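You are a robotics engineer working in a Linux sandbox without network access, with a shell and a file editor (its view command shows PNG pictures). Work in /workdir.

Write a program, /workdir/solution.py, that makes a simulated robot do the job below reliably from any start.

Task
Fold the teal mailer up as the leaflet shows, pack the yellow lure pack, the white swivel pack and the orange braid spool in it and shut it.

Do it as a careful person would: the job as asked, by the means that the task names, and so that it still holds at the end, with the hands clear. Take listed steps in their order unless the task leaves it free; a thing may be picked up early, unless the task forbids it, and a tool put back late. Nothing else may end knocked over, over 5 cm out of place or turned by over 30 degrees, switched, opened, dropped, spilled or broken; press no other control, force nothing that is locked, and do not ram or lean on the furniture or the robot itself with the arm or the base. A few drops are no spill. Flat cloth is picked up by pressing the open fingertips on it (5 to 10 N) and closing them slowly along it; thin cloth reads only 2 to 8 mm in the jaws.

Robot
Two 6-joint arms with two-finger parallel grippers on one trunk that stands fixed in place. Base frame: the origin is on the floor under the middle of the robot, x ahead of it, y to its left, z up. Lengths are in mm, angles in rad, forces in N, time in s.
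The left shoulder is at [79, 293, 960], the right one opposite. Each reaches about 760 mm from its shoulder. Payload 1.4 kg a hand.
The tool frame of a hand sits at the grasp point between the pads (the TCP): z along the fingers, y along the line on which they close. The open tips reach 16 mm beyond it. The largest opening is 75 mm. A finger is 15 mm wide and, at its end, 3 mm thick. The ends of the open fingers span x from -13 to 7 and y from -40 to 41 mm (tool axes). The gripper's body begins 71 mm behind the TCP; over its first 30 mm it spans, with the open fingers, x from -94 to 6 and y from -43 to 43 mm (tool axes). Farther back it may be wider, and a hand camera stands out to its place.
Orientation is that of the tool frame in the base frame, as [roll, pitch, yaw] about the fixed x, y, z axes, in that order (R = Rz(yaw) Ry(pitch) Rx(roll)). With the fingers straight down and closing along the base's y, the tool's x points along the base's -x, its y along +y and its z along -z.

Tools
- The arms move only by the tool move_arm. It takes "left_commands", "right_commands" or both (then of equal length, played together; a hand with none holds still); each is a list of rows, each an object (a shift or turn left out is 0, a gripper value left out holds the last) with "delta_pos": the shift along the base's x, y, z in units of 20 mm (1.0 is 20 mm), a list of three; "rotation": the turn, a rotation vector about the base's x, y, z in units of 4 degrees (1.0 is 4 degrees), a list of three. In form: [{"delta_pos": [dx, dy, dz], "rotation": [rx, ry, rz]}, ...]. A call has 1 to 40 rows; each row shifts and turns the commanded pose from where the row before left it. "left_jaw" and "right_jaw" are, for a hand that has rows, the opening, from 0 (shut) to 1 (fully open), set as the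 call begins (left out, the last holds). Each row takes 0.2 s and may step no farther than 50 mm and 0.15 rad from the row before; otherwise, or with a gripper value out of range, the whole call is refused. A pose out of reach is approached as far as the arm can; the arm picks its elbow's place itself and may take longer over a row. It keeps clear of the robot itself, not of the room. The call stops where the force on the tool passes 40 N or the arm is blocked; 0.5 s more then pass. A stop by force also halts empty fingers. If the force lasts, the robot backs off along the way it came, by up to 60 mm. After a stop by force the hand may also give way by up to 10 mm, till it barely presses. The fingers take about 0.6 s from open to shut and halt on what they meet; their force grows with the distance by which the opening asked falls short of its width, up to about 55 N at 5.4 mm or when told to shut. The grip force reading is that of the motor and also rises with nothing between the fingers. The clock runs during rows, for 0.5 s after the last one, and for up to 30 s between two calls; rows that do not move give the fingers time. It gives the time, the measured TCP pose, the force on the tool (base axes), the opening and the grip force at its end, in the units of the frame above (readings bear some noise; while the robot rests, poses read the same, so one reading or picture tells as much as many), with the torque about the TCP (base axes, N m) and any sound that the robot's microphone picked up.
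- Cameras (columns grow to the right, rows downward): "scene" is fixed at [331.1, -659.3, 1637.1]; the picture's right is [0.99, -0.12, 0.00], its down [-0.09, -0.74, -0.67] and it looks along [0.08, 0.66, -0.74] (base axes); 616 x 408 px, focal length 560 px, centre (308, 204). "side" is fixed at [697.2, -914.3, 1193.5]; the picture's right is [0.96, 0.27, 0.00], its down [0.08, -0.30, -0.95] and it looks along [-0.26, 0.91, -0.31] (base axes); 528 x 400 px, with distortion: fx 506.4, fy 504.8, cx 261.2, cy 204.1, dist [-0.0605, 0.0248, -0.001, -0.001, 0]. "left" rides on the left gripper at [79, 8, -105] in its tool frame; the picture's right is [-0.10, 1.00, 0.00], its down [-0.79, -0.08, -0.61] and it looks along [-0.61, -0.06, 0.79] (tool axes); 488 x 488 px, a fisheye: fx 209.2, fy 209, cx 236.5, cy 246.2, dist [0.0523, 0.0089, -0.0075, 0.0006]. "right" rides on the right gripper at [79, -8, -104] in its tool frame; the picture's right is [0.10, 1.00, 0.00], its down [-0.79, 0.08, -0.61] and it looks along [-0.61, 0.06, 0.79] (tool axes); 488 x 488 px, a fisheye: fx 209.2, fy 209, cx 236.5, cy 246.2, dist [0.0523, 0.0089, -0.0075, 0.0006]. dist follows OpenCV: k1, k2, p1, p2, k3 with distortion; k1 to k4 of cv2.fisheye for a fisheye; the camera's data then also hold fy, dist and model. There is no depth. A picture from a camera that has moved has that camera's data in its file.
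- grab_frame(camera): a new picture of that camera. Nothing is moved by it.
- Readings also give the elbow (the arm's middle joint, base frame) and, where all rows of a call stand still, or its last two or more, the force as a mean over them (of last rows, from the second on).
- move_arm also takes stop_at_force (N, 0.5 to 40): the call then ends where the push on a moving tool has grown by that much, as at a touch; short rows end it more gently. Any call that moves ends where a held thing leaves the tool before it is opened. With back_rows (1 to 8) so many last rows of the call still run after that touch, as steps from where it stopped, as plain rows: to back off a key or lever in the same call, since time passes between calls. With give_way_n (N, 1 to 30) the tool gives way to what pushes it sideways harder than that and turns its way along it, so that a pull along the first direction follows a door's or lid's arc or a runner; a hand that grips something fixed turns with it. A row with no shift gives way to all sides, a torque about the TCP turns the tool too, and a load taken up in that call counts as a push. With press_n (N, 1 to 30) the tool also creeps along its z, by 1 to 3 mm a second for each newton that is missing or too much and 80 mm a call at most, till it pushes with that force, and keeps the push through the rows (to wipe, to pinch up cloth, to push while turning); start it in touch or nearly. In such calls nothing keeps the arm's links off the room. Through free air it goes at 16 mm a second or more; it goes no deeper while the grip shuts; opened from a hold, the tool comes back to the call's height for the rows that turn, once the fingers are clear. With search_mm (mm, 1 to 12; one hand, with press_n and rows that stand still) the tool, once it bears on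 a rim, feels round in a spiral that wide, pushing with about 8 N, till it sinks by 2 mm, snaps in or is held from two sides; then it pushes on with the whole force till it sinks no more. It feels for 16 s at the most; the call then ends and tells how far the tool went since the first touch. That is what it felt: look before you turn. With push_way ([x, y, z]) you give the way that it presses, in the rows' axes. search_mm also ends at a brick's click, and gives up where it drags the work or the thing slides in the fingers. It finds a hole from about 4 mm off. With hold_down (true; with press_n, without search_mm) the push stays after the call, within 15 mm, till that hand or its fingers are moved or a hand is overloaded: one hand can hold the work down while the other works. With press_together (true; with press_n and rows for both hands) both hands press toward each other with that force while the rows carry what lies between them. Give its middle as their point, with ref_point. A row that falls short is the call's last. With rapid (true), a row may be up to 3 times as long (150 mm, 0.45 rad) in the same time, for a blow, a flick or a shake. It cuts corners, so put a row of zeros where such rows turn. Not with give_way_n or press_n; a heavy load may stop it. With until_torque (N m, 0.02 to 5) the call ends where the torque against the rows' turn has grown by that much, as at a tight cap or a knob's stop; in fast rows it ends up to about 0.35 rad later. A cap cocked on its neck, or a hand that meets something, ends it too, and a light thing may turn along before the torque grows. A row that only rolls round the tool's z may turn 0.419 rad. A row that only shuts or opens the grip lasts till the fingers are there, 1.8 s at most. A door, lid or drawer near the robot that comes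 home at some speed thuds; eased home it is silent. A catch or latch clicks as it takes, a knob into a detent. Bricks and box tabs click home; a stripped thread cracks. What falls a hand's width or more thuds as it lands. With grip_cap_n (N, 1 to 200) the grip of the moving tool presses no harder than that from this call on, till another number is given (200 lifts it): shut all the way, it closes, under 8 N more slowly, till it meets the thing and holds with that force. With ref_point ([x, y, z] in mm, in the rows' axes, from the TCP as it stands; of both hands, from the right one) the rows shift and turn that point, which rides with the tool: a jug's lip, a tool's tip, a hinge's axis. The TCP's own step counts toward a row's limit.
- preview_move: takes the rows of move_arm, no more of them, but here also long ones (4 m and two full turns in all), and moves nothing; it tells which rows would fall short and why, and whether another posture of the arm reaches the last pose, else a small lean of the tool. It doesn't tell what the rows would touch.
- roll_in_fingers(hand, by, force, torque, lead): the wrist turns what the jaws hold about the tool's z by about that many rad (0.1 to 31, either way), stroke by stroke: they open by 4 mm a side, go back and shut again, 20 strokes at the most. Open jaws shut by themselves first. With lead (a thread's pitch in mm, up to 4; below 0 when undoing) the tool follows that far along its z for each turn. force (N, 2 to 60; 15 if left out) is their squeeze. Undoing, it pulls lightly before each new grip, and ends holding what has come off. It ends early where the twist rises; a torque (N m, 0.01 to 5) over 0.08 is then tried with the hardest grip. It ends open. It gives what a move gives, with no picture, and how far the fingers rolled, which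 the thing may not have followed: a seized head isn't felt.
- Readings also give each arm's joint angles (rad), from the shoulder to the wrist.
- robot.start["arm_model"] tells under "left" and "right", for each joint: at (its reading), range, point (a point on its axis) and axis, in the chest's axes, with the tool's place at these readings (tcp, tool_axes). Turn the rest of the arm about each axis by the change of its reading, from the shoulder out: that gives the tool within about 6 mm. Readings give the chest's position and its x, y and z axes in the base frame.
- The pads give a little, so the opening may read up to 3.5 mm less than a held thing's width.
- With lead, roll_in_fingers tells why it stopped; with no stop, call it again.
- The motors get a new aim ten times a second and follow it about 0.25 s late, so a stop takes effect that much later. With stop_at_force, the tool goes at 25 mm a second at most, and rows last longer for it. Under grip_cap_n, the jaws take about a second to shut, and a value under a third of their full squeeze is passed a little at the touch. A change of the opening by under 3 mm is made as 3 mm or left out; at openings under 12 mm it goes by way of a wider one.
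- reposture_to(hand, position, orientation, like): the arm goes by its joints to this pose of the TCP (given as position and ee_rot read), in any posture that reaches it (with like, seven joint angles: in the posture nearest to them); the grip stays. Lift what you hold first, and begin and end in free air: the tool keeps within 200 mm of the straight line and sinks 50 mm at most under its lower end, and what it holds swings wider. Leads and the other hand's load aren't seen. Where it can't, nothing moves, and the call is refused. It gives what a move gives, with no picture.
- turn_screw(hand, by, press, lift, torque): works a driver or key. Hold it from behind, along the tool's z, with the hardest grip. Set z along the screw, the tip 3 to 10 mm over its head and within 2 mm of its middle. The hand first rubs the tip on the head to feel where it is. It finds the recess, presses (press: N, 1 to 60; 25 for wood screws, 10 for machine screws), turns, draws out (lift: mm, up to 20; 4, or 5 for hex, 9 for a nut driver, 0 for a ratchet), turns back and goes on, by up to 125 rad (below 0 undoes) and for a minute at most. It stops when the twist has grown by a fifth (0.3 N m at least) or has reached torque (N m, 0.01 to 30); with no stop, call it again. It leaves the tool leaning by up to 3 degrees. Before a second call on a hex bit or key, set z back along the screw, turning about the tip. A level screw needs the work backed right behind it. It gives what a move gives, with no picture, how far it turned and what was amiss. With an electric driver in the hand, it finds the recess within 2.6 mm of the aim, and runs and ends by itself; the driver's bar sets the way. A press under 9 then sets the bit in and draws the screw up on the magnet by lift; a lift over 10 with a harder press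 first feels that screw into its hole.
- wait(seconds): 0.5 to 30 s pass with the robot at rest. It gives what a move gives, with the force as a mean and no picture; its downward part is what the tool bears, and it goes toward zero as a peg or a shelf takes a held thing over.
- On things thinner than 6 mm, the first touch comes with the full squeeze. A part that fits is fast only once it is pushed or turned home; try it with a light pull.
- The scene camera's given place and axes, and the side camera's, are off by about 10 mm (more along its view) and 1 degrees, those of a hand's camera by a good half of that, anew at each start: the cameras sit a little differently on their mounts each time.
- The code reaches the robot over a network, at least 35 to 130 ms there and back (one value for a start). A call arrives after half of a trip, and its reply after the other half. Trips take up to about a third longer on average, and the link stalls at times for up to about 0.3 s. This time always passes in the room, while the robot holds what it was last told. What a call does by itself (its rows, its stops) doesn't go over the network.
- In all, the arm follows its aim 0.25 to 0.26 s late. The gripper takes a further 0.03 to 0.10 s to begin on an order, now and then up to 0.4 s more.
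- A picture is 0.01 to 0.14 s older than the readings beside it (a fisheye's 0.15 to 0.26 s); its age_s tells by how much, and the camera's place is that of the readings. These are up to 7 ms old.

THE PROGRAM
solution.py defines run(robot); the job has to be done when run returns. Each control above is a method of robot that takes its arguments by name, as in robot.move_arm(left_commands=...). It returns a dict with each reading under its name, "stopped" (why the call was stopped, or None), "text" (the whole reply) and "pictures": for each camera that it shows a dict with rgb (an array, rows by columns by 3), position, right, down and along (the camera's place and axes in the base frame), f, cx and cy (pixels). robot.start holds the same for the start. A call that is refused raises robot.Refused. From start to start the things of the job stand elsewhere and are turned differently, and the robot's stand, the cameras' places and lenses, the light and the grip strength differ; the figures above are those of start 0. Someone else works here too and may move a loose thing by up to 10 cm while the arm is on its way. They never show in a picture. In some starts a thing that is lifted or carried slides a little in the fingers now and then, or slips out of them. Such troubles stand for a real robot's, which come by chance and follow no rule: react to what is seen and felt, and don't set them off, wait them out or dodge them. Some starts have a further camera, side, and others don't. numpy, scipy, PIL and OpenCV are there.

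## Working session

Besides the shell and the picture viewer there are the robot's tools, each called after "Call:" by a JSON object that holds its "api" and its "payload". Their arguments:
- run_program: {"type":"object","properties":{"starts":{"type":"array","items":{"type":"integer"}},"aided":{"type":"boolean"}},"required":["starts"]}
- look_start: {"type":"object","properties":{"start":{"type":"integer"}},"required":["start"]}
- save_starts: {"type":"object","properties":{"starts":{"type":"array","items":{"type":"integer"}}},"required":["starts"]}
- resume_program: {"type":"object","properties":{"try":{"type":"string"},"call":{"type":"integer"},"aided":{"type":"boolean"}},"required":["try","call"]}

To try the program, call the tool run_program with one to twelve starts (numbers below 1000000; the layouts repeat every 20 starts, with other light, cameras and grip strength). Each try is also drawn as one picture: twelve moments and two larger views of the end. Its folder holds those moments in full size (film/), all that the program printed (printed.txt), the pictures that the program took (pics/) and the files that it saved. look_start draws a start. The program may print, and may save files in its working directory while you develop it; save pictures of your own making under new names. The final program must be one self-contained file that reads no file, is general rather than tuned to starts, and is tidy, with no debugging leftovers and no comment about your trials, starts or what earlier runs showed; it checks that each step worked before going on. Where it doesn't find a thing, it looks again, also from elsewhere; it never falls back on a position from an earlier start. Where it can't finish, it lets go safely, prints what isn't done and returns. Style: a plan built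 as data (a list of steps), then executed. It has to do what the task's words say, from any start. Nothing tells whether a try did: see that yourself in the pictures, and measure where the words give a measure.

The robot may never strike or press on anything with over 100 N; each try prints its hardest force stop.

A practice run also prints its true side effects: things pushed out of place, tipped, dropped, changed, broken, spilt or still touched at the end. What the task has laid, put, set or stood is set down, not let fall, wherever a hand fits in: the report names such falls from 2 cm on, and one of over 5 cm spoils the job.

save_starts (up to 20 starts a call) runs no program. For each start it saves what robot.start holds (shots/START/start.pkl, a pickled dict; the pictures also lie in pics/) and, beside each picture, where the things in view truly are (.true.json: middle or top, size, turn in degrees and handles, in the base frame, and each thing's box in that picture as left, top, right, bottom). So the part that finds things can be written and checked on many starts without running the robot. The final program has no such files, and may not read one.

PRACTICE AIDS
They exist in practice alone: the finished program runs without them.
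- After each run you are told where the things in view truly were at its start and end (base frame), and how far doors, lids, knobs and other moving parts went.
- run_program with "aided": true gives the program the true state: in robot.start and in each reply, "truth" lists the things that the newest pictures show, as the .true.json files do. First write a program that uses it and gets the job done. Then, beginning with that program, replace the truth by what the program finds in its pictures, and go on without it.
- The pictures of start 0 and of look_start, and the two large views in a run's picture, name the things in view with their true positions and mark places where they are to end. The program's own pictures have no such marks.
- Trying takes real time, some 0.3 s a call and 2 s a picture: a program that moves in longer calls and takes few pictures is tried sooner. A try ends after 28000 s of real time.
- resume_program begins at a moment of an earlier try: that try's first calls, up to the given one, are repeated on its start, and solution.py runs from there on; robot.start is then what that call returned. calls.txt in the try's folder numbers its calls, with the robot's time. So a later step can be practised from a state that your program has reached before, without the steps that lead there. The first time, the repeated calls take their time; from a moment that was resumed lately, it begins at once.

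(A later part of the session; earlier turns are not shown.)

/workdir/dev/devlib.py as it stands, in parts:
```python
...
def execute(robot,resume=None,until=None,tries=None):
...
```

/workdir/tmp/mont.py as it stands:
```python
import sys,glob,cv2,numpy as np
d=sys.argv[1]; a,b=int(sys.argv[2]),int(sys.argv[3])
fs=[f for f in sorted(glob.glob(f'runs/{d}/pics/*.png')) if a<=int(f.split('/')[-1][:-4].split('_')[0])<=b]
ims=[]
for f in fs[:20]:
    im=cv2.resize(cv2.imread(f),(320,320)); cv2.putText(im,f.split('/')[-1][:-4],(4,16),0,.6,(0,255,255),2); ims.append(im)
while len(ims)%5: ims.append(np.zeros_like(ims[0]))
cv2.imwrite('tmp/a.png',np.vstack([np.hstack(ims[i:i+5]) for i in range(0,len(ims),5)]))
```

```bash
cd /workdir; cat src/b_arm.py
```

```text
from a_geom import *
# ---------------------------------------------------------------- arms

JOINTS = [0, 1, 3, 4, 5, 6]
TIP = np.array([0.0, 0.0, 15.3])        # middle of the fingers' end, tool frame
OPENING = 75.0
GIVE = 0.15                             # rad that a hand may be turned to reach a place
STIFFNESS = np.array([80, 80, 80, 10, 10, 10.0])        # N m / rad
FRICTION = np.array([6, 2, 12, 11, 13, 13.5]) * 1e-3    # rad that a joint trails its aim
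FRICTION_PER_LOAD = np.array([0, 2.0, 0, 0, 0, 0]) * 1e-3
SAG = np.array([0, 0.7, 0.7, 3.7, 1.7, 0]) * 1e-3       # rad / N m, beyond the motors
HANG = np.array([0, 0, 0, 2.9, 2.0, 0]) * 1e-3          # rad of play that the load takes up
SLACK = np.array([2.7, 1.1, 0.2, 0.4, 1.5, 1.2]) * 1e-3  # rad of play that motion takes up
LINK_MASSES = (1.5, 1.0, 0.45, 0.4, 0.7)
# Slices of a finger: z and least x in the tip's frame, and its thickness there.
FINGER = ((0, -5.5, 2.5), (-12, -17, 5), (-25, -30, 8), (-40, -44, 13), (-55, -64, 19),
          (-70, -105, 25), (-86, -105, 25))
BALLS = np.array([*((x, y, -96, 12) for x in (-84, -58, -32, -6) for y in (-33, 0, 33)),
                  *((-44, 0, z, 32) for z in (-125, -150, -182)),
                  *((x, 0, -132, 12) for x in (10, 30, 50)), (86, 0, -129, 27)], float)
PLATFORM = np.eye(4), (-150, -400, 800), (160, 400, 890)
TABLE = 740.0                           # nominal height of the table top
TABLE_TOP = np.eye(4), (200, -900, 0), (1200, 900, TABLE)
LEAFLET = np.eye(4), (635, -400, 0), (1200, 900, 1010)
SHORT_ROW = re.compile(r"(\w+) hand out of reach.*?\(row (\d+): (.*?); short by ([\d.]+) mm and ([\d.]+) rad")
PARK = {"left": pose(aim(-Z, -X), (290, 430, 930)), "right": pose(aim(-Z, -X), (290, -330, 930))}
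HUBS = [pose(turn(-Y, 35) @ aim(-Z, -X), (340, y, 990)) for y in (-120, 60, 240)]


class Arm:
    """Kinematics of one arm: as its motors read, and as it truly stands."""

    def __init__(self, name, start):
        model = start["arm_model"][name]
        chest = np.array(start["chest position"])
        self.name = name
        self.home = np.array(model["at"])[JOINTS]
        self.limits = np.array(model["range"])[JOINTS]
        self.points = np.array(model["point"])[JOINTS] + chest
        self.axes = np.array([unit(model["axis"][j]) for j in JOINTS])
        self.skews = [skew(a) for a in self.axes]
        u, _, v = np.linalg.svd(np.array(model["tool_axes"]).T)
        self.tool = pose(u @ v, model["tcp"] + chest)
        self.lens = inverse(self.tool) @ View(start["pictures"][name]).pose
        self.offsets = np.zeros(6)
        self.mount = np.eye(4)
        self.stand = np.eye(4)
        self.read(start)
        self.wanted = self.q.copy()
        self.lean = np.zeros(6)
        self.trim = np.zeros(6)
        self.bend = np.zeros(6)
        self.burden = np.zeros((0, 4))      # balls that make up what the hand carries
        self.commanded = self.chain(self.home)[0]

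    def read(self, reply):
        self.q = np.array(reply[self.name + "_joint angles"])[JOINTS]
        self.width = reply[self.name + "_gripper_width"]
        self.force = np.array(reply[self.name + "_ft_force"])
        read = Rotation.from_euler("xyz", reply[self.name + "_ee_rot"]).as_matrix()
        self.reading = pose(read, reply[self.name + "_position"])

    def chain(self, q):
        """The tool's pose and the joints' points and axes at these angles."""
        r, t = np.eye(3), np.zeros(3)
        points, axes = np.empty((6, 3)), np.empty((6, 3))
        for j, (k, angle) in enumerate(zip(self.skews, q - self.home)):
            points[j], axes[j] = r @ self.points[j] + t, r @ self.axes[j]
            r = r @ (np.eye(3) + np.sin(angle) * k + (1 - np.cos(angle)) * k @ k)
            t = points[j] - r @ self.points[j]
        return pose(r, t) @ self.tool, points, axes

    def load(self, q):
        """Torque of the arm's own weight on each joint."""
        tool, p, axes = self.chain(q)
        centres = [(p[1] + p[2]) / 2, (p[2] + p[3]) / 2, (p[3] + p[4]) / 2, p[5],
                   apply(tool, [-44, 0, -95])]
        torque, moment, mass = np.zeros(6), np.zeros(3), 0.0
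        for j in range(5, 0, -1):
            moment = moment + LINK_MASSES[j - 1] * centres[j - 1]
            mass += LINK_MASSES[j - 1]
            lever = (moment - mass * p[j]) * 9.81e-3
            torque[j] = axes[j, 1] * lever[0] - axes[j, 0] * lever[1]
        return torque

    def droop(self, q, lean=0.0):
        load = self.load(q)
        return SAG * load + HANG * np.tanh(load / 0.1) - SLACK * lean

    def tip_at(self, angles):
        return self.stand @ self.chain(angles + self.offsets)[0] @ pose(place=TIP)

    def tip(self, q=None):
        """True pose of the fingers' end, now or with the motors at these angles."""
        return self.tip_at(self.q + self.droop(self.q, self.lean) - self.bend if q is None else q + self.droop(q))

    def camera(self, tip):
        return tip @ pose(place=-TIP) @ self.lens @ self.mount

    def balls(self, q, width):
        """Centres and radii of balls that make up the hand and the arm."""
        tool, points, axes = self.chain(q + self.offsets)
        tip = tool @ pose(place=TIP)
        fingers = [(x, side * (width + thick) / 2, z, thick / 2) for z, least, thick in FINGER
                   for x in np.linspace(least + thick / 2, 6 - thick / 2, 2 - int(z / 20)) for side in (1, -1)]
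        hand = np.vstack([self.burden, fingers, BALLS])
        wrist = apply(tip, (-44, 0, -182))
        motor = wrist + 58 * axes[4] * np.sign((points[4] - wrist) @ axes[4])
        links = np.vstack([np.linspace(a, b, n) for a, b, n in (
            (wrist, motor, 3), (points[4], points[3], 3), (points[3], points[2], 9))])
        return (apply(self.stand, np.vstack([apply(tip, hand[:, :3]), links])),
                np.r_[hand[:, 3], np.full(len(links), 36.0)])

    def jacobian(self, q):
        tool, points, axes = self.chain(q)
        tip = tool @ pose(place=TIP)
        return tip, np.vstack([np.cross(axes, tip[:3, 3] - points).T, axes.T])

    def solve(self, target, seed=None, margin=0.05, give=0.002):
        """Motor angles that truly put the fingers' end at the target, or None; at a joint's
        limit, the hand may be turned by `give` rad."""
        scale = np.array([200, 200, 200, 10, 10, 10.0])
        low, high = (self.limits + self.offsets[:, None] + [margin, -margin]).T
        low[2] = max(low[2], 0.4)
        q = np.clip((self.wanted if seed is None else seed) + self.offsets, low, high)
        target = inverse(self.stand) @ target

        def newton(jac, error):
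            return np.linalg.solve(jac.T @ jac + 1e-5 * np.eye(6), jac.T @ error)

        for _ in range(40):
            tip, jac = self.jacobian(q)
            error, jac = gap(tip, target), jac / scale[:, None]
            step = newton(jac, error / scale)
            step = newton(jac * np.where(step < 0, q > low, q < high), error / scale)
            if np.abs(step).max() < 1e-4:
                break
            q = np.clip(q + step * min(1, 0.5 / np.abs(step).max()), low, high)
        if np.linalg.norm(error[:3]) > 1 or np.linalg.norm(error[3:]) > give:
            return None
        return q - self.offsets - self.droop(q - self.offsets)

    def seed(self, target):
        """A plain elbow-up posture toward the target."""
        dx, dy = target[:2, 3] - self.points[0, :2]
        bearing = np.arctan2(dy, dx) * self.axes[0, 2]
        return np.array([bearing, 0.7, 1.4, 0.9, 1.57, 0.0])

    def reach(self, target, give=GIVE):
        for seed in (self.seed(target), self.wanted):
            q = self.solve(target, seed, 0.05, give)
            if q is not None:
                return q
        return None

    def order(self, q, push):
        """The pose to command so that the joints come to q and the tip pushes so."""
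        self.lean = np.clip(self.lean + (q - self.wanted) / 1.5e-3, -1, 1)
        self.trim = self.trim * np.exp(-np.abs(q - self.wanted) / 0.15)
        self.wanted = q
        drag = FRICTION + FRICTION_PER_LOAD * np.abs(self.load(q))
        torque = self.jacobian(q)[1][:3].T @ push / 1e3
        self.bend = SAG * torque
        aim_at = q + drag * self.lean + self.trim + torque / STIFFNESS + self.bend
        return self.chain(np.clip(aim_at, *(self.limits + [0.01, -0.01]).T))[0]


class Rig:
    """Both arms and the cameras, in terms of where the fingers' ends truly are."""

    def __init__(self, robot):
        self.robot = robot
        self.arms = {h: Arm(h, robot.start) for h in HANDS}
        self.push = {h: np.zeros(3) for h in HANDS}
        self.heard = ""
        self.blocks = []

    def update(self, reply):
        self.heard += str(reply.get("heard") or "")
        for arm in self.arms.values():
            arm.read(reply)

    def wait(self, seconds):
        self.update(self.robot.wait(seconds=seconds))

    def aim(self, hand):
        """The pose that the fingers' end is meant to have."""
        return self.arms[hand].tip(self.arms[hand].wanted)

    def look(self, hand):
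        """A picture from a hand, once the arm has come to rest."""
        self.wait(0.7)
        view, arm = View(self.robot.grab_frame(camera=hand)["pictures"][hand]), self.arms[hand]
        view.tip, view.joints = arm.tip(), arm.q + arm.droop(arm.q, arm.lean)
        view.pose = arm.camera(view.tip)
        for arm in self.arms.values():
            view.hide(*(part[len(arm.burden):] for part in arm.balls(arm.q, arm.width)))
        return view

    def play(self, paths, jaws=None, **options):
        """Send one row for each joint waypoint."""
        count = max(len(p) for p in paths.values())
        paths = {h: list(p) + [p[-1]] * (count - len(p)) for h, p in paths.items()}
        poses, waypoint_of_row = {h: [self.arms[h].commanded] for h in paths}, []
        for i in range(count):
            goals = {h: self.arms[h].order(p[i], self.push[h]) for h, p in paths.items()}
            parts = 1 + int(max(length_in(gap(poses[h][-1], goals[h]), 48, 0.145) for h in paths))
            waypoint_of_row += [i] * parts
            for h in paths:
                poses[h] += [between(poses[h][-1], goals[h], k / parts) for k in range(1, parts + 1)]
        for first in range(0, len(waypoint_of_row), 40):
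            stop, row = self.send({h: p[first:first + 41] for h, p in poses.items()}, jaws or {}, options)
            if stop is None:
                continue
            if "left the tool" in stop and not any(len(self.arms[h].burden) for h in paths):
                return self.play({h: p[waypoint_of_row[first + row - 1]:] for h, p in paths.items()}, **options)
            for h in paths:
                arm = self.arms[h]
                arm.wanted, arm.lean = arm.q.copy(), np.zeros(6)
                arm.bend, self.push[h] = np.zeros(6), np.zeros(3)
            raise Trouble(f"the arm was stopped: {stop}")

    def send(self, poses, jaws, options):
        """One call through commanded poses; returns why it ended early, or None, and its last row."""
        call = {h + "_jaw": float(np.clip(width / OPENING, 0, 1)) for h, width in jaws.items()}
        for h, p in poses.items():
            call[h + "_commands"] = [{"delta_pos": (g[:3] / 20).tolist(), "rotation": (g[3:] / np.radians(4)).tolist()}
                                     for g in map(gap, p, p[1:])]
            self.arms[h].commanded, last = p[-1], len(p) - 1
        reply = self.robot.move_arm(**call, **options)
        self.update(reply)
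        stop, short = reply["stopped"], {h: found for h, *found in SHORT_ROW.findall(reply["text"])}
        if stop:
            for h, arm in self.arms.items():
                arm.commanded = arm.reading
            for h in set(HANDS) - set(poses):
                self.hold(h, rows=2)
            row = re.search(r"row (\d+)", stop)
            return stop, min(int(row[1]), last) if row else last
        for row, why, *_ in short.values():
            for h, p in poses.items():
                before, after = p[int(row) - 1:int(row) + 1]
                missing = np.array(short[h][2:] if h in short else (0, 0), float)
                whole = np.linalg.norm(gap(before, after).reshape(2, 3), axis=1) + 1e-9
                self.arms[h].commanded = between(after, before, np.minimum(missing / whole, 1).repeat(3))
            return why, int(row)
        return None, last

    def restate(self, hand):
        """Give the commanded pose outright, in free air: a row that fell short leaves it in doubt."""
        arm = self.arms[hand]
        self.update(self.robot.reposture_to(
            hand=hand, position=arm.commanded[:3, 3].tolist(), like=np.insert(arm.q, 2, 0).tolist(),
            orientation=Rotation.from_matrix(arm.commanded[:3, :3]).as_euler("xyz").tolist()))

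    def line(self, hand, targets, step=8.0, swing=0.06):
        """Joint waypoints along straight lines through the targets."""
        arm = self.arms[hand]
        q, path = arm.wanted, []
        here = arm.tip(q)
        for target in targets:
            count = 1 + int(length_in(gap(here, target), step, swing))
            for i in range(1, count + 1):
                q = arm.solve(between(here, target, i / count), q, 0.03, GIVE)
                if q is None:
                    raise Trouble(f"the {hand} hand cannot reach {target[:3, 3].round()}")
                path.append(q)
            here = target
        return path

    def slide(self, hand, *targets, step=8.0, swing=0.06, jaw=None, **options):
        jaws = None if jaw is None else {hand: jaw}
        self.play({hand: self.line(hand, targets, step, swing)}, jaws, **options)

    def swing(self, hand, start, end, step=35.0):
        """Joint waypoints on a straight line in joint space."""
        arm = self.arms[hand]
        far = np.linalg.norm(gap(arm.tip(start), arm.tip(end))[:3])
        count = int(max(far / step, np.linalg.norm(end - start) * 3.4 / step * 2.5)) + 2
        return list(np.linspace(start, end, count + 1)[1:])

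    def clearance(self, hand, postures, width, blocks=None):
        """For each posture, how far the arm stays from the other arm and from some or all known things."""
        other = self.arms[OTHER[hand]]
        balls = [self.arms[hand].balls(q, width) for q in postures]
        centres, radii = np.array([c for c, _ in balls]), balls[0][1]
        theirs, their_radii = other.balls(other.q, other.width)
        nearest = (cdist(centres.reshape(-1, 3), theirs) - their_radii).min(1).reshape(len(balls), -1)
        for frame, low, high in (PLATFORM, LEAFLET, *([TABLE_TOP, *self.blocks] if blocks is None else blocks)):
            local = apply(inverse(frame), centres)
            nearest = np.minimum(nearest, np.linalg.norm(local - np.clip(local, low, high), axis=-1))
        return (nearest - radii).min(1)

    def route(self, hand, goal, width):
        """The shortest way to a posture, over a few turning points, that keeps clear of things."""
        arm = self.arms[hand]
        ends = [arm.wanted, goal]
        tips = [arm.tip(q) for q in ends]
        room = self.clearance(hand, ends, width)
        stops = list(ends)

        def cost(a, b):
            path = self.swing(hand, a, b, 12)
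            places = np.array([arm.chain(q)[0][:3, 3] for q in [*ends, *path]])
            needed = np.minimum((room + 0.2 * cdist(places[2:], places[:2])).min(1) - 2, 20)
            return len(path) + 200 * np.maximum(needed - self.clearance(hand, path, width), 0).max()

        if cost(*ends) > len(self.swing(hand, *ends, 12)):
            for q, tip in zip(ends, tips):
                out = SIGN[hand] * Y
                for shift in (-60 * tip[:3, 2], 70 * Z, 140 * Z, 50 * Z - 90 * X, 50 * Z + 100 * out):
                    stops.append(arm.solve(pose(place=shift) @ tip, q))
            stops += [arm.reach(p) for p in (PARK[hand], *HUBS)]
            stops = [q for q in stops if q is not None]
        costs = np.zeros((len(stops), len(stops)))
        for i, j in zip(*np.triu_indices(len(stops), 1)):
            costs[i, j] = cost(stops[i], stops[j])
        before = dijkstra(costs, directed=False, indices=1, return_predecessors=True)[1]
        path, here = [], 0
        while here != 1:
            path += self.swing(hand, stops[here], stops[before[here]])
            here = before[here]
        return path

    def travel(self, hand, goal, jaw=None):
        """Move through free air, by the joints."""
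        arm = self.arms[hand]
        q = arm.reach(goal) if goal.ndim == 2 else goal
        if q is None:
            raise Trouble(f"the {hand} hand cannot reach {goal[:3, 3].round()}")
        if np.abs(q - arm.wanted).max() < 1e-3 and (jaw is None or abs(jaw - arm.width) < 3):
            return
        path = self.route(hand, q, arm.width if jaw is None else jaw)
        self.play({hand: path}, None if jaw is None else {hand: jaw})

    def hold(self, *hands, rows=1, jaws=None, **options):
        self.play({h: [self.arms[h].wanted] * rows for h in hands}, jaws, **options)

    def miss(self, hand):
        """How far the fingers' end is from where it is wanted."""
        arm = self.arms[hand]
        return gap(arm.tip(arm.wanted + arm.bend), arm.tip(arm.q))[:3]

    def settle(self, hand, within=0.8, tries=5, most=0.012):
        """Nudge the joints, by so many rad at most, until they stand where they are wanted."""
        arm = self.arms[hand]
        for _ in range(tries):
            error = arm.wanted + arm.bend - arm.q
            if np.linalg.norm(self.miss(hand)) < within and np.abs(error).max() < 0.01:
                break
            lever = np.linalg.norm(arm.jacobian(arm.q)[1][:3], axis=0)
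            off = np.abs(error) * lever > within / 2
            behind = off & (error * arm.lean > 0.5 * np.abs(error))
            arm.trim = np.clip(arm.trim + np.where(behind, error, 0), -most, most)
            past = off & ~behind
            arm.trim = np.where(past, 0.5 * arm.trim, arm.trim)
            arm.lean = np.where(past, 0.85 * np.sign(error), arm.lean)
            self.hold(hand)
        return self.miss(hand)

    def insist(self, hand, way, most, within=0.7, tries=8):
        """Push harder along a way, up to a force, until the fingers' end is as far as wanted."""
        arm = self.arms[hand]
        levers = arm.jacobian(arm.q)[1][:3].T @ way
        stiffness = 1e3 / (levers**2 / STIFFNESS).sum()
        for _ in range(tries):
            short, spare = -self.miss(hand) @ way, most - self.push[hand] @ way
            if short < within or spare < 0.05:
                break
            self.push[hand] = self.push[hand] + way * min(stiffness * short + 0.15, spare)
            self.hold(hand)
        return -self.miss(hand) @ way
```

```bash
cd /workdir; cat dev/stub.py dev/devlib.py dev/mont.py dev/build.py; sed -n 440,640p runs/089_start213/calls.txt | awk '{printf "%s ",$0; if (NR%6==0) print ""}'; ls runs/089_start213/pics | grep png | tr '\n' ' '; ls runs/089_start213/film
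```

```text
import sys; sys.path.insert(0,'/workdir/dev')
from devlib import *
def run(robot): execute(robot,tries=3)
import sys, pickle, os, glob, traceback, time
sys.path.insert(0,'/workdir/src')
from k_plan import *
np.set_printoptions(precision=1,suppress=True,linewidth=200)
def i3(v): return ','.join(str(int(round(x))) for x in v)
import builtins; builtins.i3=i3
class Spy:
    "counts calls, keeps the last truth"
    def __init__(s,robot,n=0): s._r=robot; s.n=n; s.start=robot.start; s.Refused=robot.Refused; s.truth={}; s.fresh=[]; s._t(robot.start)
    def _t(s,r):
        s.fresh=[t['name'].replace('teal mailer ','') for t in r.get('truth',[])]
        for t in r.get('truth',[]): s.truth[t['name'].replace('teal mailer ','')]=t
    def __getattr__(s,k):
        if k.startswith('_'): raise AttributeError(k)
        def f(**kw):
            s.n+=1; r=getattr(s._r,k)(**kw); s._t(r); s.last=r
            if r.get('heard'): print('SOUND',s.n,r.get('heard'),file=LOG() if r['heard']=='click, click' else None)
            if r.get('stopped') and 'left the tool' not in r['stopped']: print('STOP',s.n,where(),r['stopped'][:90])
            if k=='move_arm' and (r.get('stopped') and 'left the tool' not in r['stopped'] or 'out of reach' in r.get('text','')): print('TEXT',s.n,where(3),r['text'][:900],file=LOG())
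            return r
        return f
def where(n=2): return ' '.join([f"{f.name}:{f.lineno}" for f in traceback.extract_stack() if '/src/' in f.filename and f.filename[-12:-3].split('/')[-1][0] in 'ghij'][-n:])
LONG={'front':'front wall','back':'back wall','lid':'lid','tuck':'tuck flap'}
for _s in HANDS:
    for _a,_b in (('front ear','front ear'),('back ear','back ear'),('outer','outer wall'),('rim','wall top'),('inner','inner wall'),('wing','lid wing')): LONG[f'{_s} {_a}']=f'{_s} {_b}'
def short(k): return ''.join(w[0] for w in k.split())
def true_box(rig):
    m=rig.robot.truth['teal mailer']; return pose(turn(Z,m['yaw']+90),[*m['centre'][:2],741.5])
def true_angles(rig): return {k:rig.robot.truth[v]['now'] for k,v in LONG.items() if v in rig.robot.truth}
def true_item(rig,name):
    m=rig.robot.truth[name]; return pose(turn(Z,m['yaw']),m['centre'])
def angles(rig):
    m=rig.robot.truth['teal mailer']; d=rig.robot.__dict__.setdefault('shown',{}); out=[]
    for k,v in true_angles(rig).items():
        if abs(v-d.get(k,0))>1.5: d[k]=v; out.append(f'{short(k)}={v:.0f}')
    return f"box {m['centre'][0]:.0f},{m['centre'][1]:.0f} {m['yaw']+90:.0f} "+(f"z{m['centre'][2]-741:.0f} t{m['tilt']} " if m.get('tilt') else '')+' '.join(out)
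def _log(rig,*a,hands=('left',)):
    if 'teal mailer' not in rig.robot.truth:
        print('.',rig.robot.n,*a,*[f"{h[0]} m {i3(rig.miss(h))} w{rig.arms[h].width:.0f}" for h in hands],file=LOG()); return
    B=true_box(rig); out=[]
    for h in hands:
        A=rig.arms[h]; out.append(f"{h[0]} {i3(apply(inverse(B),A.tip()[:3,3]))} m {i3(B[:3,:3].T@rig.miss(h))} w{A.width:.0f} f {i3(B[:3,:3].T@A.force)}")
    print('.',rig.robot.n,*a,*out,angles(rig),file=LOG())
Rig.log=_log
_L={}
def LOG():
    if os.getcwd() not in _L: _L[os.getcwd()]=open('log.txt','a',1)
    return _L[os.getcwd()]
def keep(view,name):
    pickle.dump({k:v for k,v in view.__dict__.items() if k not in('tealness','teal_level','teal')},open(name+'.view','wb'))
def loadview(path):
    d=pickle.load(open(path,'rb')); v=View.__new__(View); v.__dict__.update(d)
    red,green,blue=cv2.split(v.rgb.astype(np.float32)); v.tealness=(green+blue-2*red)/(red+green+blue+30); v.teal_level=green+blue-red
    v.teal=np.clip((v.tealness-.08)/.27,0,1)
    if 'free' not in d:
        v.free=v.inside(np.dstack(np.indices(v.rgb.shape[:2])[::-1])); arms=pickle.load(open(os.path.dirname(path)+'/arms.pkl','rb'))
        for h,(q,w) in v.truth['arms'].items(): v.hide(*arms[h].balls(q,w))
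    return v
_look=Rig.look
def _looked(rig,hand):
    v=_look(rig,hand); v.name=hand; job=getattr(rig,'job',None)
    if job is not None and job.box is not None:
        v.truth=dict(prior=(job.box,dict(job.angles)),unknown=set(job.unknown),fixed=set(job.fixed),things=dict(job.things),tag=where(1),where=[where()],held=getattr(job,'held',None))
        if 'teal mailer' in rig.robot.truth: v.truth.update(box=true_box(rig),angles=true_angles(rig),fresh=list(rig.robot.fresh),all=dict(rig.robot.truth))
        keep(v,f'v{rig.robot.n:04d}')
    return v
Rig.look=_looked
_play=Rig.play
def _logged(rig,paths,jaws=None,**o):
    if 'teal mailer' in getattr(rig.robot,'truth',{}):
        rec=dict(n=rig.robot.n,where=where(),paths={h:[rig.arms[h].wanted]+list(p) for h,p in paths.items()},q={h:a.q for h,a in rig.arms.items()},
             w={h:(jaws or {}).get(h,a.width) for h,a in rig.arms.items()},B=true_box(rig),A=true_angles(rig))
        pickle.dump(rec,open('paths.pkl','ab'))
    return _play(rig,paths,jaws,**o)
Rig.play=_logged
class SpyJob(Job):
    def see(s,view):
        rig=s.rig; unk=set(s.unknown); ok=Job.see(s,view); t=f"see {view.name[0]} {where(1)} {'' if ok else 'LOST'} {'UNSURE' if s.unknown else ''}"
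        if 'teal mailer' in rig.robot.truth:
            e=inverse(true_box(rig))@s.box; a=true_angles(rig)
            t+=f" e {i3(e[:3,3])} {i3(np.degrees(rotvec(e[:3,:3])))} "+' '.join(f"{short(k)}~{s.angles[k]:.0f}/{a[k]:.0f}" for k in a if k in unk or abs(s.angles[k]-a[k])>7)
        else: t+=f" at {i3(s.box[:3,3])} {yaw_of(s.box):.0f} "+' '.join(f"{short(k)}~{s.angles[k]:.0f}" for k in unk)
        rig.log(t,hands=[])
        if not ok: print(rig.robot.n,t)
        return ok
    def look_for(s,view,names):
        miss=Job.look_for(s,view,names); rig=s.rig
        for n in names:
            t='look_for '+n[:3]+' '+where(1)
            if n in miss: t+=' MISSED'; print(rig.robot.n,t)
            elif n in rig.robot.truth:
                m=rig.robot.truth[n]; th=s.things[n]; B=true_box(rig)
                t+=f" e {i3(th.pose[:3,3]-m['centre'])} {wrap(2*(yaw_of(th.pose)-m['yaw']))/2:.0f} inbox {i3(apply(inverse(s.box),th.pose[:3,3]))} true {i3(apply(inverse(B),m['centre']))} tilt {m['tilt']} {th.size}"
            else: t+=f" {i3(s.things[n].pose[:3,3])} inbox {i3(apply(inverse(s.box),s.things[n].pose[:3,3]))}"
            rig.log(t,hands=[])
        return miss
def savejob(job,i):
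    rig=job.rig; rob=rig.robot; rig.robot=None; pickle.dump((job,rob.n,rob.truth,i),open(f'ck_{rob.n}.pkl','wb')); rig.robot=rob
    if not os.path.exists('arms.pkl'): pickle.dump(rig.arms,open('arms.pkl','wb'))
def loadjob(robot,run,n):
    job,n,truth,i=pickle.load(open(glob.glob(f'/workdir/runs/{run:03d}_*/ck_{n}.pkl')[0],'rb'))
    job.rig.robot=Spy(robot,n); job.rig.robot.truth={**truth,**job.rig.robot.truth}
    for k,v in Job(job.rig).__dict__.items(): job.__dict__.setdefault(k,v)
    return job,i
def execute(robot,resume=None,until=None,tries=None):
    import k_plan
    if tries: k_plan.TRIES=tries
    if resume: job,first=loadjob(robot,*resume)
    else: job,first=SpyJob(Rig(Spy(robot))),0; job.rig.job=job
    t0=time.time(); line=[]
    for i,step in enumerate(make_plan()):
        if i<first: continue
        print('==',step.text,file=LOG()); ok=carry_out(job,step); rig=job.rig
        a=true_angles(rig) if 'teal mailer' in rig.robot.truth else job.angles; d=job.__dict__.setdefault('told',{})
        ch=[k for k in a if abs(a[k]-d.get(k,0))>4]; d.update({k:a[k] for k in ch})
        print(f"{i}:{rig.robot.n}",'' if ok else 'FAILED '+step.text,' '.join(f'{short(k)}{a[k]:.0f}' for k in ch),end=' | ')
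        if not ok: break
        savejob(job,i+1)
        if until and until in step.text: break
    if not until: carry_out(job,Step('away',withdraw,hands_clear))
    print(f'{time.time()-t0:.0f} s'); return job
panel_poses=MAILER.frames; ITEMS=SIZES
import sys
from PIL import Image, ImageDraw
def mont(files,out,cols=3,scale=1.0,crop=None):
    ims=[]
    for f in files:
        im=Image.open(f).convert('RGB')
        if crop: im=im.crop(crop)
        if scale!=1: im=im.resize((int(im.width*scale),int(im.height*scale)),Image.LANCZOS)
        d=ImageDraw.Draw(im); d.rectangle((0,0,130,11),fill=(0,0,0)); d.text((1,0),f.split('/')[-1][:-4],fill=(255,255,0))
        ims.append(im)
    w=max(i.width for i in ims);h=max(i.height for i in ims)
    rows=(len(ims)+cols-1)//cols
    W=Image.new('RGB',(w*min(cols,len(ims)),h*rows))
    for k,im in enumerate(ims): W.paste(im,((k%cols)*w,(k//cols)*h))
    W.save(out)
if __name__=='__main__':
    import argparse
    a=argparse.ArgumentParser(); a.add_argument('f',nargs='+'); a.add_argument('-o',default='/workdir/tmp/a.png'); a.add_argument('-c',type=int,default=3); a.add_argument('-s',type=float,default=1); a.add_argument('-k',default=None)
    a=a.parse_args(); mont(a.f,a.o,a.c,a.s,tuple(map(int,a.k.split(','))) if a.k else None)
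"""Join the source parts into one file, without the practice logging."""
import re, sys
PARTS = 'a_geom b_arm c_shape c_blank d_calib e_a_things e_job g_moves h_steps i_pack j_shut k_plan'.split()
text = open('/workdir/src/head.txt').read()
for i, p in enumerate(PARTS):
    s = open(f'/workdir/src/{p}.py').read()
    s = re.sub(r'^from [a-k]_\w+ import \*\n', '', s, flags=re.M)
    s = re.sub(r'^ *(job\.)?rig\.log\(.*\n', '', s, flags=re.M)
    s = re.sub(r'^.*# dev\n', '', s, flags=re.M)
    text += ('\n\n' if i else '') + s.strip('\n') + '\n'
compile(text, 'solution.py', 'exec')
open(sys.argv[1] if len(sys.argv) > 1 else '/workdir/solution.py', 'w').write(text)
print(len(text.splitlines()), 'lines; longest', max(map(len, text.splitlines())))
440 707.3 s move_arm 441 708.6 s move_arm 442 710.0 s move_arm 443 720.5 s wait 444 725.1 s move_arm 445 728.5 s move_arm 
446 729.7 s wait 447 729.8 s grab_frame 448 734.2 s move_arm 449 737.4 s move_arm 450 738.2 s move_arm 451 739.8 s move_arm 
452 741.5 s move_arm 453 745.5 s move_arm 454 748.9 s move_arm 455 750.1 s wait 456 750.2 s grab_frame 457 752.0 s move_arm 
458 752.8 s move_arm 459 753.6 s move_arm 460 754.3 s move_arm 461 755.1 s move_arm 462 755.8 s move_arm 463 757.2 s move_arm 
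464 758.5 s move_arm 465 759.5 s move_arm 466 763.1 s move_arm 467 764.4 s wait 468 764.4 s grab_frame 469 768.0 s move_arm 
470 769.2 s wait 471 769.3 s grab_frame 472 771.7 s move_arm 473 772.8 s move_arm 474 774.2 s move_arm 475 775.6 s move_arm 
476 776.9 s move_arm 477 778.3 s move_arm 478 779.6 s move_arm 479 790.2 s wait 480 794.8 s move_arm 481 798.1 s move_arm 
482 799.4 s wait 483 799.4 s grab_frame 484 804.6 s move_arm 485 805.9 s wait 486 805.9 s grab_frame 487 808.3 s move_arm 
488 809.5 s move_arm 489 810.8 s move_arm 490 812.2 s move_arm 491 813.5 s move_arm 492 814.9 s move_arm 493 816.3 s move_arm 
494 817.6 s move_arm 495 818.4 s move_arm 496 828.9 s wait 497 833.5 s move_arm 498 836.9 s move_arm 499 838.1 s wait 
500 838.1 s grab_frame 501 843.2 s move_arm 502 844.5 s wait 503 844.5 s grab_frame 504 846.7 s move_arm 505 847.8 s move_arm 
506 849.0 s move_arm 507 852.0 s move_arm 508 853.6 s move_arm 509 854.8 s wait 510 854.8 s grab_frame 511 856.8 s move_arm 
512 858.1 s move_arm 513 858.9 s move_arm 514 859.6 s move_arm 515 860.4 s move_arm 516 861.1 s move_arm 517 861.9 s move_arm 
518 862.7 s move_arm 519 864.4 s move_arm 520 865.4 s move_arm 521 866.3 s move_arm 522 867.7 s move_arm 523 869.5 s move_arm 
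524 871.2 s move_arm 525 872.4 s move_arm 526 873.7 s move_arm 527 875.3 s move_arm 528 876.5 s wait 529 876.6 s grab_frame 
530 878.2 s move_arm 531 879.4 s move_arm 532 880.7 s move_arm 533 881.8 s move_arm 534 884.4 s move_arm 535 885.9 s move_arm 
536 886.9 s move_arm 537 892.6 s move_arm 538 893.6 s move_arm 539 894.7 s move_arm 540 895.7 s move_arm 541 897.6 s move_arm 
542 898.4 s move_arm 543 900.1 s move_arm 544 902.7 s move_arm 545 903.8 s move_arm 546 905.0 s move_arm 547 906.1 s move_arm 
548 908.4 s move_arm 549 910.4 s move_arm 550 911.5 s move_arm 551 912.7 s move_arm 552 914.0 s move_arm 553 915.7 s move_arm 
554 918.1 s move_arm 555 919.2 s move_arm 556 920.4 s move_arm 557 921.5 s move_arm 558 924.2 s move_arm 559 926.7 s move_arm 
560 927.9 s move_arm 561 929.0 s move_arm 562 931.4 s move_arm 563 932.8 s move_arm 564 933.5 s move_arm 565 934.7 s wait 
566 934.8 s grab_frame 567 937.2 s move_arm 568 939.4 s move_arm 569 940.7 s wait 570 940.7 s grab_frame 571 944.8 s move_arm 
572 946.0 s wait 573 946.1 s grab_frame 574 950.1 s move_arm 575 951.3 s move_arm 576 952.4 s move_arm 577 955.0 s move_arm 
578 955.7 s move_arm 579 956.5 s move_arm 580 958.5 s move_arm 581 959.2 s move_arm 582 964.5 s move_arm 583 965.3 s reposture_to 
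584 966.0 s move_arm 585 966.8 s move_arm 586 967.9 s move_arm 587 969.7 s move_arm 588 973.1 s move_arm 589 973.8 s reposture_to 
590 976.8 s move_arm 591 978.0 s wait 592 978.1 s grab_frame 593 982.1 s move_arm 594 983.3 s wait 595 983.3 s grab_frame 
596 985.2 s move_arm 597 986.0 s move_arm 598 987.4 s move_arm 599 988.8 s move_arm 600 989.7 s move_arm 601 993.3 s move_arm 
602 994.6 s wait 603 994.6 s grab_frame 604 998.0 s move_arm 605 999.3 s wait 606 999.3 s grab_frame 607 1003.5 s move_arm 
608 1004.6 s move_arm 609 1006.1 s move_arm 610 1007.0 s move_arm 611 1009.7 s move_arm 612 1010.5 s move_arm 613 1011.2 s move_arm 
614 1012.0 s move_arm 615 1012.7 s move_arm 616 1013.9 s move_arm 617 1014.6 s move_arm 618 1015.6 s move_arm 619 1016.5 s move_arm 
620 1017.5 s move_arm 621 1018.4 s move_arm 622 1019.4 s move_arm 623 1020.1 s move_arm 624 1021.7 s move_arm 625 1023.6 s move_arm 
626 1024.8 s move_arm 627 1025.8 s move_arm 628 1026.9 s move_arm 629 1028.5 s move_arm 630 1031.1 s move_arm 631 1032.3 s move_arm 
632 1033.2 s move_arm 633 1034.4 s move_arm 634 1036.0 s move_arm 635 1038.6 s move_arm 636 1039.8 s move_arm 637 1040.7 s move_arm 
638 1041.9 s move_arm 639 1043.5 s move_arm 640 1046.1 s move_arm 000_left.png 000_right.png 000_scene.png 000_side.png 004_left.png 007_left.png 010_left.png 014_left.png 017_left.png 021_left.png 024_left.png 028_left.png 031_left.png 035_left.png 038_left.png 042_left.png 046_left.png 049_left.png 053_left.png 056_left.png 060_left.png 063_left.png 067_right.png 071_right.png 074_right.png 078_right.png 081_right.png 085_right.png 088_right.png 092_right.png 096_right.png 100_right.png 103_right.png 107_right.png 110_right.png 114_right.png 117_right.png 121_right.png 124_right.png 131_right.png 136_left.png 151_left.png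 163_left.png 174_left.png 189_left.png 200_left.png 211_left.png 223_left.png 234_left.png 237_left.png 260_left.png 263_left.png 287_left.png 290_left.png 312_left.png 316_right.png 321_left.png 351_left.png 383_right.png 388_left.png 395_right.png 433_left.png 436_left.png 453_right.png 462_left.png 465_left.png 478_left.png 481_left.png 495_left.png 505_left.png 517_right.png 520_right.png 533_right.png 536_right.png 551_right.png 554_right.png 561_right.png 581_right.png 619_right.png 623_right.png 626_right.png 646_left.png 649_left.png 657_right.png 660_right.png 704_right.png 723_left.png 726_left.png 729_left.png 732_left.png 736_left.png 739_left.png 747_left.png 750_left.png 753_left.png 756_left.png 759_left.png 762_left.png 771_left.png 774_left.png 777_left.png 780_left.png 783_left.png 786_left.png 794_left.png 798_left.png 801_left.png 804_left.png 807_left.png 810_left.png 818_left.png 821_left.png 824_left.png 828_left.png 831_left.png 834_left.png 842_left.png 845_left.png 848_left.png 851_left.png 854_left.png 857_left.png 866_left.png 869_left.png 872_left.png 875_left.png 878_left.png 881_left.png 00_0s.png
01_40s.png
02_92s.png
03_130s.png
04_215s.png
05_302s.png
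06_483s.png
07_698s.png
08_862s.png
09_1007s.png
10_1240s.png
11_1419s.png
```

```bash
cd /workdir/runs/089_start213/pics; python /workdir/dev/mont.py 517_right.png 533_right.png 551_right.png 554_right.png 561_right.png 581_right.png 619_right.png 623_right.png 626_right.png 646_left.png 660_right.png 704_right.png -c 4 -s 0.8; sed -n 640,690p ../calls.txt | awk '{printf "%s ",$0; if (NR%6==0) print ""}'
```

```text
640 1046.1 s move_arm 641 1047.0 s move_arm 642 1048.0 s move_arm 643 1049.1 s move_arm 644 1050.3 s move_arm 645 1052.0 s move_arm 
646 1053.2 s move_arm 647 1054.0 s move_arm 648 1055.2 s wait 649 1055.2 s grab_frame 650 1058.4 s move_arm 651 1060.9 s move_arm 
652 1062.3 s move_arm 653 1063.0 s move_arm 654 1063.8 s move_arm 655 1064.9 s move_arm 656 1066.9 s move_arm 657 1067.9 s move_arm 
658 1068.7 s move_arm 659 1072.1 s move_arm 660 1072.8 s reposture_to 661 1073.6 s move_arm 662 1079.3 s move_arm 663 1084.3 s move_arm 
664 1085.0 s reposture_to 665 1088.1 s move_arm 666 1089.4 s wait 667 1089.4 s grab_frame 668 1094.5 s move_arm 669 1095.8 s wait 
670 1095.8 s grab_frame 671 1102.0 s move_arm 672 1103.2 s wait 673 1103.2 s grab_frame 674 1109.8 s move_arm 675 1111.0 s wait 
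676 1111.1 s grab_frame 677 1116.3 s move_arm 678 1117.6 s wait 679 1117.6 s grab_frame 680 1123.5 s move_arm 681 1124.8 s wait 
682 1124.8 s grab_frame 683 1128.9 s move_arm 684 1131.3 s move_arm 685 1132.1 s reposture_to 686 1132.8 s move_arm 687 1133.6 s reposture_to 
688 1136.5 s move_arm 689 1137.8 s wait 690 1137.8 s grab_frame 
```

View /workdir/tmp/a.png

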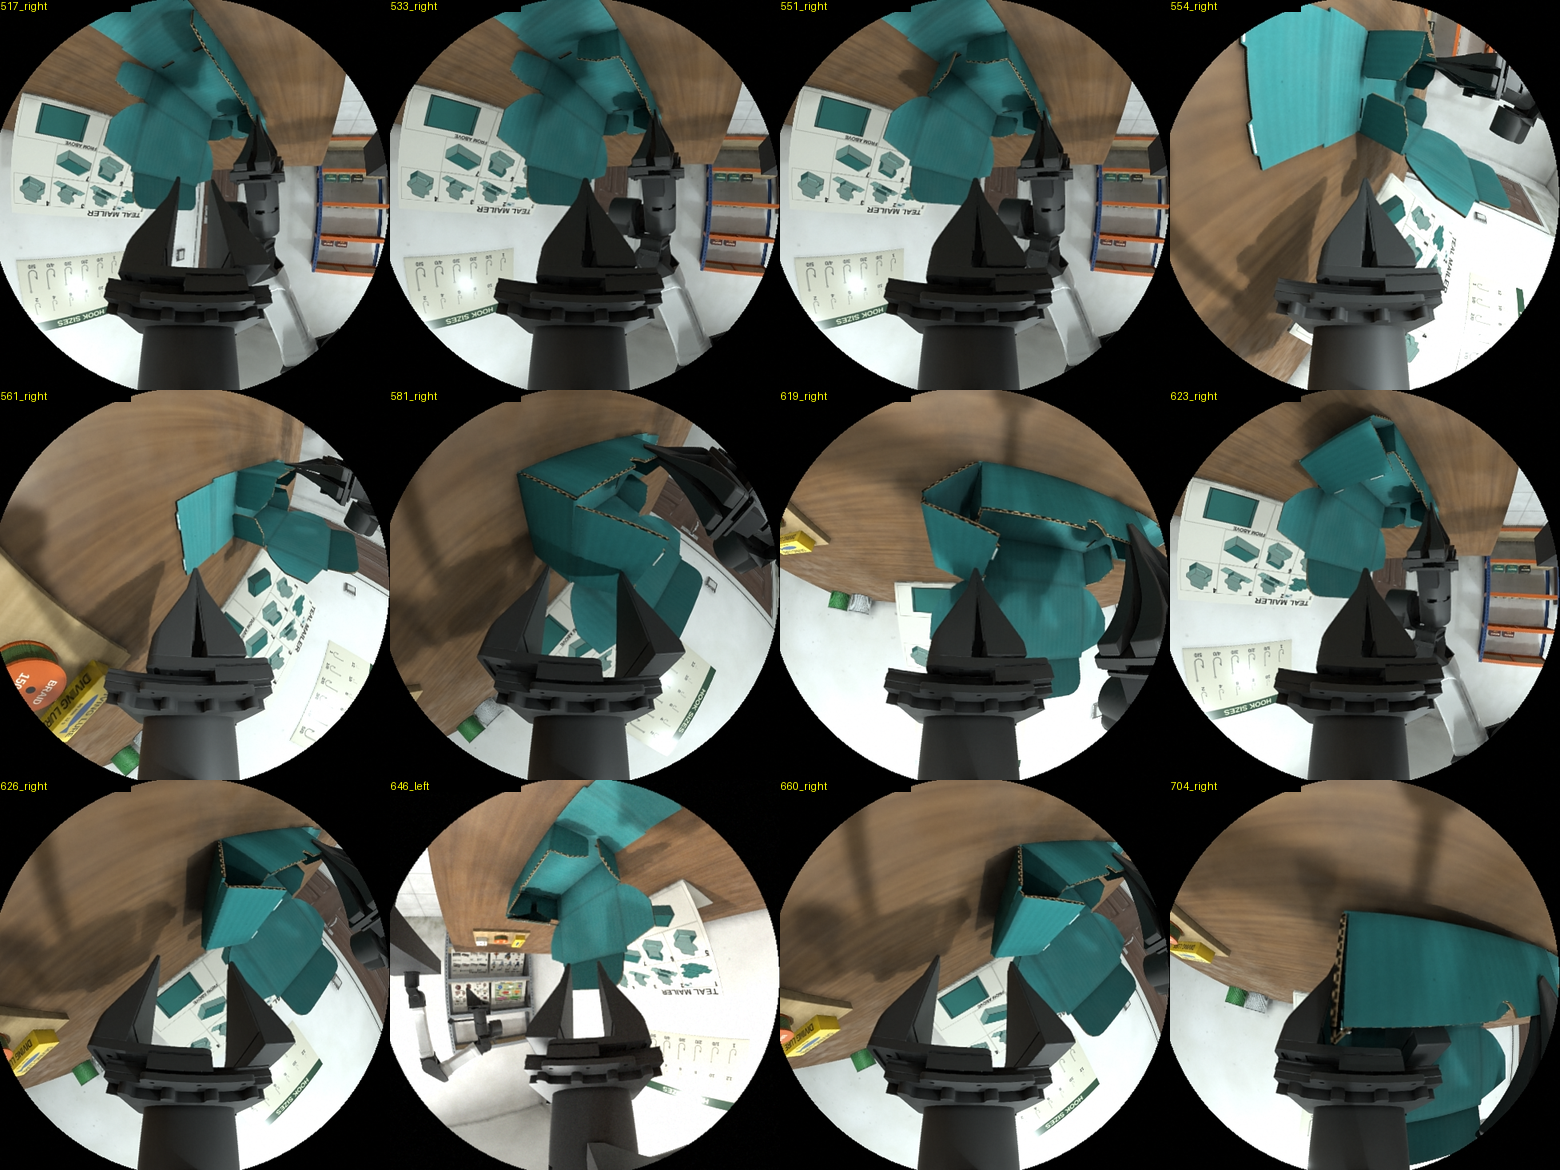

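```bash
cd /workdir; cp -r src tmp/src_a; cat > solution.py <<'E'
import sys; sys.path.insert(0,'/workdir/dev')
from devlib import *
def run(robot): execute(robot,tries=3,until='roll the right')
E
cat src/c_shape.py | sed -n 1,75p; ls -d runs/08[56]* | tr '\n' ' '
```

```text
from b_arm import *
# ---------------------------------------------------------------- fitting shapes to pictures

Slab = namedtuple("Slab", "outline parent hinge axis heights", defaults=(None, None, None, (-1.45, 1.45)))
Fit = namedtuple("Fit", "pose angles share count")


class Shape:
    """Convex slabs of one colour, hinged to each other; cut sides may be of another colour."""

    def __init__(self, slabs, cut_sides, spacing, bleed):
        self.slabs, self.names = slabs, list(slabs)
        self.bleed = bleed          # pixels by which the coloured area looks too small
        most = max(len(s.outline) for s in slabs.values()) + 2
        self.planes = np.tile([0, 0, 1, 1e5], (len(slabs), most, 1))
        self.coloured = np.ones((len(slabs), most), bool)
        self.moves = np.eye(len(slabs), dtype=bool)        # [slab, hinge]: the hinge moves the slab
        points, ways, owners = [], [], []
        for k, slab in enumerate(slabs.values()):
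            if slab.parent:
                self.moves[k] |= self.moves[self.names.index(slab.parent)]
            corners = np.array(slab.outline, float)
            self.planes[k, :2] = (0, 0, -1, -slab.heights[0]), (0, 0, 1, slab.heights[1])
            for i, (a, b) in enumerate(zip(corners, np.roll(corners, -1, 0)), 2):
                along = unit(b - a)
                out = along[::-1] * [1, -1]
                out *= np.sign(out @ (a - corners.mean(0)))
                self.planes[k, i] = *out, 0, out @ a
                self.coloured[k, i] = not cut_sides or any(
                    cv2.pointPolygonTest(np.float32(s.outline), tuple((a + b + out) / 2), False) > 0
                    for s in slabs.values())
                count = max(round(np.linalg.norm(b - a) / spacing), 1)
                for p in a + (b - a) * (np.arange(count)[:, None] + 0.5) / count:
                    points += [(*p, z) for z in slab.heights]
                    ways += [(*along, 0)] * 2
                    owners += [k] * 2
        self.points, self.ways, self.owners = np.array(points), np.array(ways), np.array(owners)

    def frames(self, angles):
        """Where each slab lies in the shape's frame, given the hinges' angles in degrees."""
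        frames = {}
        for name, slab in self.slabs.items():
            frames[name] = np.eye(4) if slab.parent is None else frames[slab.parent] @ about(
                (*slab.hinge, 0), turn(slab.axis, angles.get(name, 0.0)))
        return frames

    def seen_in(self, view, place, angles):
        """The slabs' frames in a camera's frame."""
        return inverse(view.pose) @ place @ np.array(list(self.frames(angles).values()))

    def blocks(self, place, angles):
        """The slabs as blocks: frame, least and greatest corner."""
        return [(place @ frame, (*np.min(s.outline, 0), s.heights[0]), (*np.max(s.outline, 0), s.heights[1]))
                for s, frame in zip(self.slabs.values(), self.frames(angles).values())]

    def cast(self, frames, rays):
        """For rays from the frames' origin: how far they get, and whether they meet the colour."""
        normals = np.einsum("kij,kmj->mki", frames[:, :3, :3], self.planes[..., :3])
        offsets = np.float32(self.planes[..., 3].T + (normals * frames[:, :3, 3]).sum(-1))[..., None]
        slopes = np.float32(normals) @ np.float32(rays.T) + np.float32(1e-9)
        enter = np.where(slopes < 0, offsets / slopes, -np.inf)
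        near, far = enter.max(0), np.where(slopes > 0, offsets / slopes, np.inf).min(0)
        near[(near > far) | (near < 0)] = np.inf
        first, each = near.argmin(0), np.arange(len(rays))
        return near[first, each], np.isfinite(near[first, each]) & self.coloured[first, enter[:, first, each].argmax(0)]

    def borders(self, view, place, angles, among=None):
        """Edge points where the colour ends as seen in the view: their numbers and outward ways."""
        frames = self.seen_in(view, place, angles)
        index = np.nonzero(np.ones(len(self.owners)) if among is None else among[self.owners])[0]
        points = self.placed(frames, index)
        across = np.cross(points, np.einsum("nij,nj->ni", frames[self.owners[index], :3, :3], self.ways[index]))
        across *= (np.linalg.norm(points, axis=1) / (np.linalg.norm(across, axis=1) + 1e-9) / view.focal[0])[:, None]
        keep = np.nonzero(view.clear(view.pixels(points)))[0]
        (a, here), (b, there) = (self.cast(frames, points[keep] + s * across[keep]) for s in (-0.2, 0.2))
runs/085_start142 runs/085_start144 runs/085_start147 runs/085_start151 runs/085_start153 runs/085_start159 runs/086_start160 runs/086_start161 runs/086_start166 runs/086_start169 runs/086_start170 runs/086_start172 runs/086_start174 runs/086_start175 runs/086_start177 runs/086_start178 
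```

Call:
{"api": "run_program", "payload": {"starts": [213], "aided": true}}

```text
start 213: the program ran to its end; ended at 912 s after 560 calls; force stops 0; side effects: order front is still touched; picture: runs/090_start213/film.png
truly, at the start (base frame, mm): teal mailer middle [367.0, 193.0, 741.0], turned -112.0 degrees; yellow lure pack middle [489.0, -179.0, 762.0], turned -85.0 degrees; teal mailer inside top [371.0, 192.0, 743.0], turned -112.0 degrees; white swivel pack middle [351.0, -202.0, 761.0], turned -85.0 degrees; orange braid spool middle [420.0, -166.0, 761.0], turned -85.0 degrees; order board middle [422.0, -186.0, 746.0], turned -85.0 degrees; teal mailer front wall middle [291.0, 225.0, 741.0], turned to 0.0 degrees (shut 90.0, open 0.0); teal mailer back wall middle [444.0, 162.0, 741.0], turned to -0.0 degrees (shut 90.0, open 0.0); teal mailer right outer wall middle [320.0, 80.0, 741.0], turned to -0.0 degrees (shut 90.0, open 0.0); teal mailer right front ear middle [248.0, 120.0, 741.0], turned to -0.0 degrees (shut 90.0, open 0.0); teal mailer left outer wall middle [414.0, 307.0, 741.0], turned to -0.0 degrees (shut 90.0, open 0.0); teal mailer left front ear middle [335.0, 330.0, 741.0], turned to -0.0 degrees (shut 90.0, open 0.0); teal mailer right back ear middle [399.0, 57.0, 741.0], turned to 0.0 degrees (shut 90.0, open 0.0); teal mailer right wall top middle [308.0, 50.0, 741.0], turned to 0.0 degrees (shut 90.0, open 0.0); teal mailer left back ear middle [486.0, 267.0, 741.0], turned to 0.0 degrees (shut 90.0, open 0.0); teal mailer left wall top middle [426.0, 337.0, 741.0], turned to 0.0 degrees (shut 90.0, open 0.0)
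truly, at the end (base frame, mm): teal mailer middle [433.0, 229.0, 742.0], turned -90.0 degrees; yellow lure pack middle [489.0, -179.0, 762.0], turned -85.0 degrees; teal mailer inside top [437.0, 229.0, 743.0], turned -90.0 degrees; white swivel pack middle [351.0, -202.0, 761.0], turned -85.0 degrees; orange braid spool middle [420.0, -166.0, 761.0], turned -85.0 degrees; teal mailer left front ear middle [402.0, 321.0, 770.0], turned to 84.1 degrees (shut 90.0, open 0.0); teal mailer front wall middle [378.0, 229.0, 770.0], turned to 88.9 degrees (shut 90.0, open 0.0); teal mailer left outer wall middle [433.0, 351.0, 742.0], turned to 0.9 degrees (shut 90.0, open 0.0); teal mailer left back ear middle [465.0, 325.0, 770.0], turned to 75.8 degrees (shut 90.0, open 0.0); teal mailer left wall top middle [433.0, 384.0, 742.0], turned to 0.0 degrees (shut 90.0, open 0.0); teal mailer back wall middle [488.0, 229.0, 771.0], turned to 88.0 degrees (shut 90.0, open 0.0); teal mailer right lid wing middle [491.0, 126.0, 853.0], turned to 0.1 degrees (shut 90.0, open 0.0); teal mailer left lid wing middle [491.0, 332.0, 853.0], turned to 0.1 degrees (shut 90.0, open 0.0); teal mailer tuck flap middle [488.0, 229.0, 929.0], turned to 13.1 degrees (shut 90.0, open 0.0); teal mailer left inner wall middle [434.0, 416.0, 743.0], turned to -0.0 degrees (shut 90.0, open 0.0); teal mailer right wall top middle [432.0, 139.0, 800.0], turned to 84.2 degrees (shut 90.0, open 0.0)
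truly, parts that move: teal mailer front wall turns from 90 (shut) to 0 (open) degrees: 0 at the start, 0 to 138.8 on the way, 88.9 at the end; teal mailer back wall turns from 90 (shut) to 0 (open) degrees: -0 at the start, -0 to 152.3 on the way, 88 at the end; teal mailer right outer wall turns from 90 (shut) to 0 (open) degrees: -0 at the start, -0.5 to 90.4 on the way, 89.5 at the end; teal mailer right front ear turns from 90 (shut) to 0 (open) degrees: -0 at the start, -8.3 to 135.5 on the way, 89.5 at the end; teal mailer left outer wall turns from 90 (shut) to 0 (open) degrees: -0 at the start, -0.1 to 2.8 on the way, 0.9 at the end; teal mailer left front ear turns from 90 (shut) to 0 (open) degrees: -0 at the start, -8.3 to 142.7 on the way, 84.1 at the end; teal mailer right back ear turns from 90 (shut) to 0 (open) degrees: 0 at the start, -50 to 128.2 on the way, 89.4 at the end; teal mailer right wall top turns from 90 (shut) to 0 (open) degrees: 0 at the start, 0 to 85.1 on the way, 84.2 at the end
[355.5 201.3 741.4] -21.65 {'left': (16, 1.06, 2.13), 'right': (16, 1.19, 2.59)}
0:111   | 1:201   | 2:227  f13 | 3:249  t14 | 4:315  b91 lbe-27 rbe-27 | 5:366  f83 | 6:407  f88 b82 lfe84 | 7:423  lbe76 | 8:459  rfe80 | 9:475  rbe76 | 10:560  b88 rfe90 rbe89 ro90 rr84 ri95 | 599 s
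```

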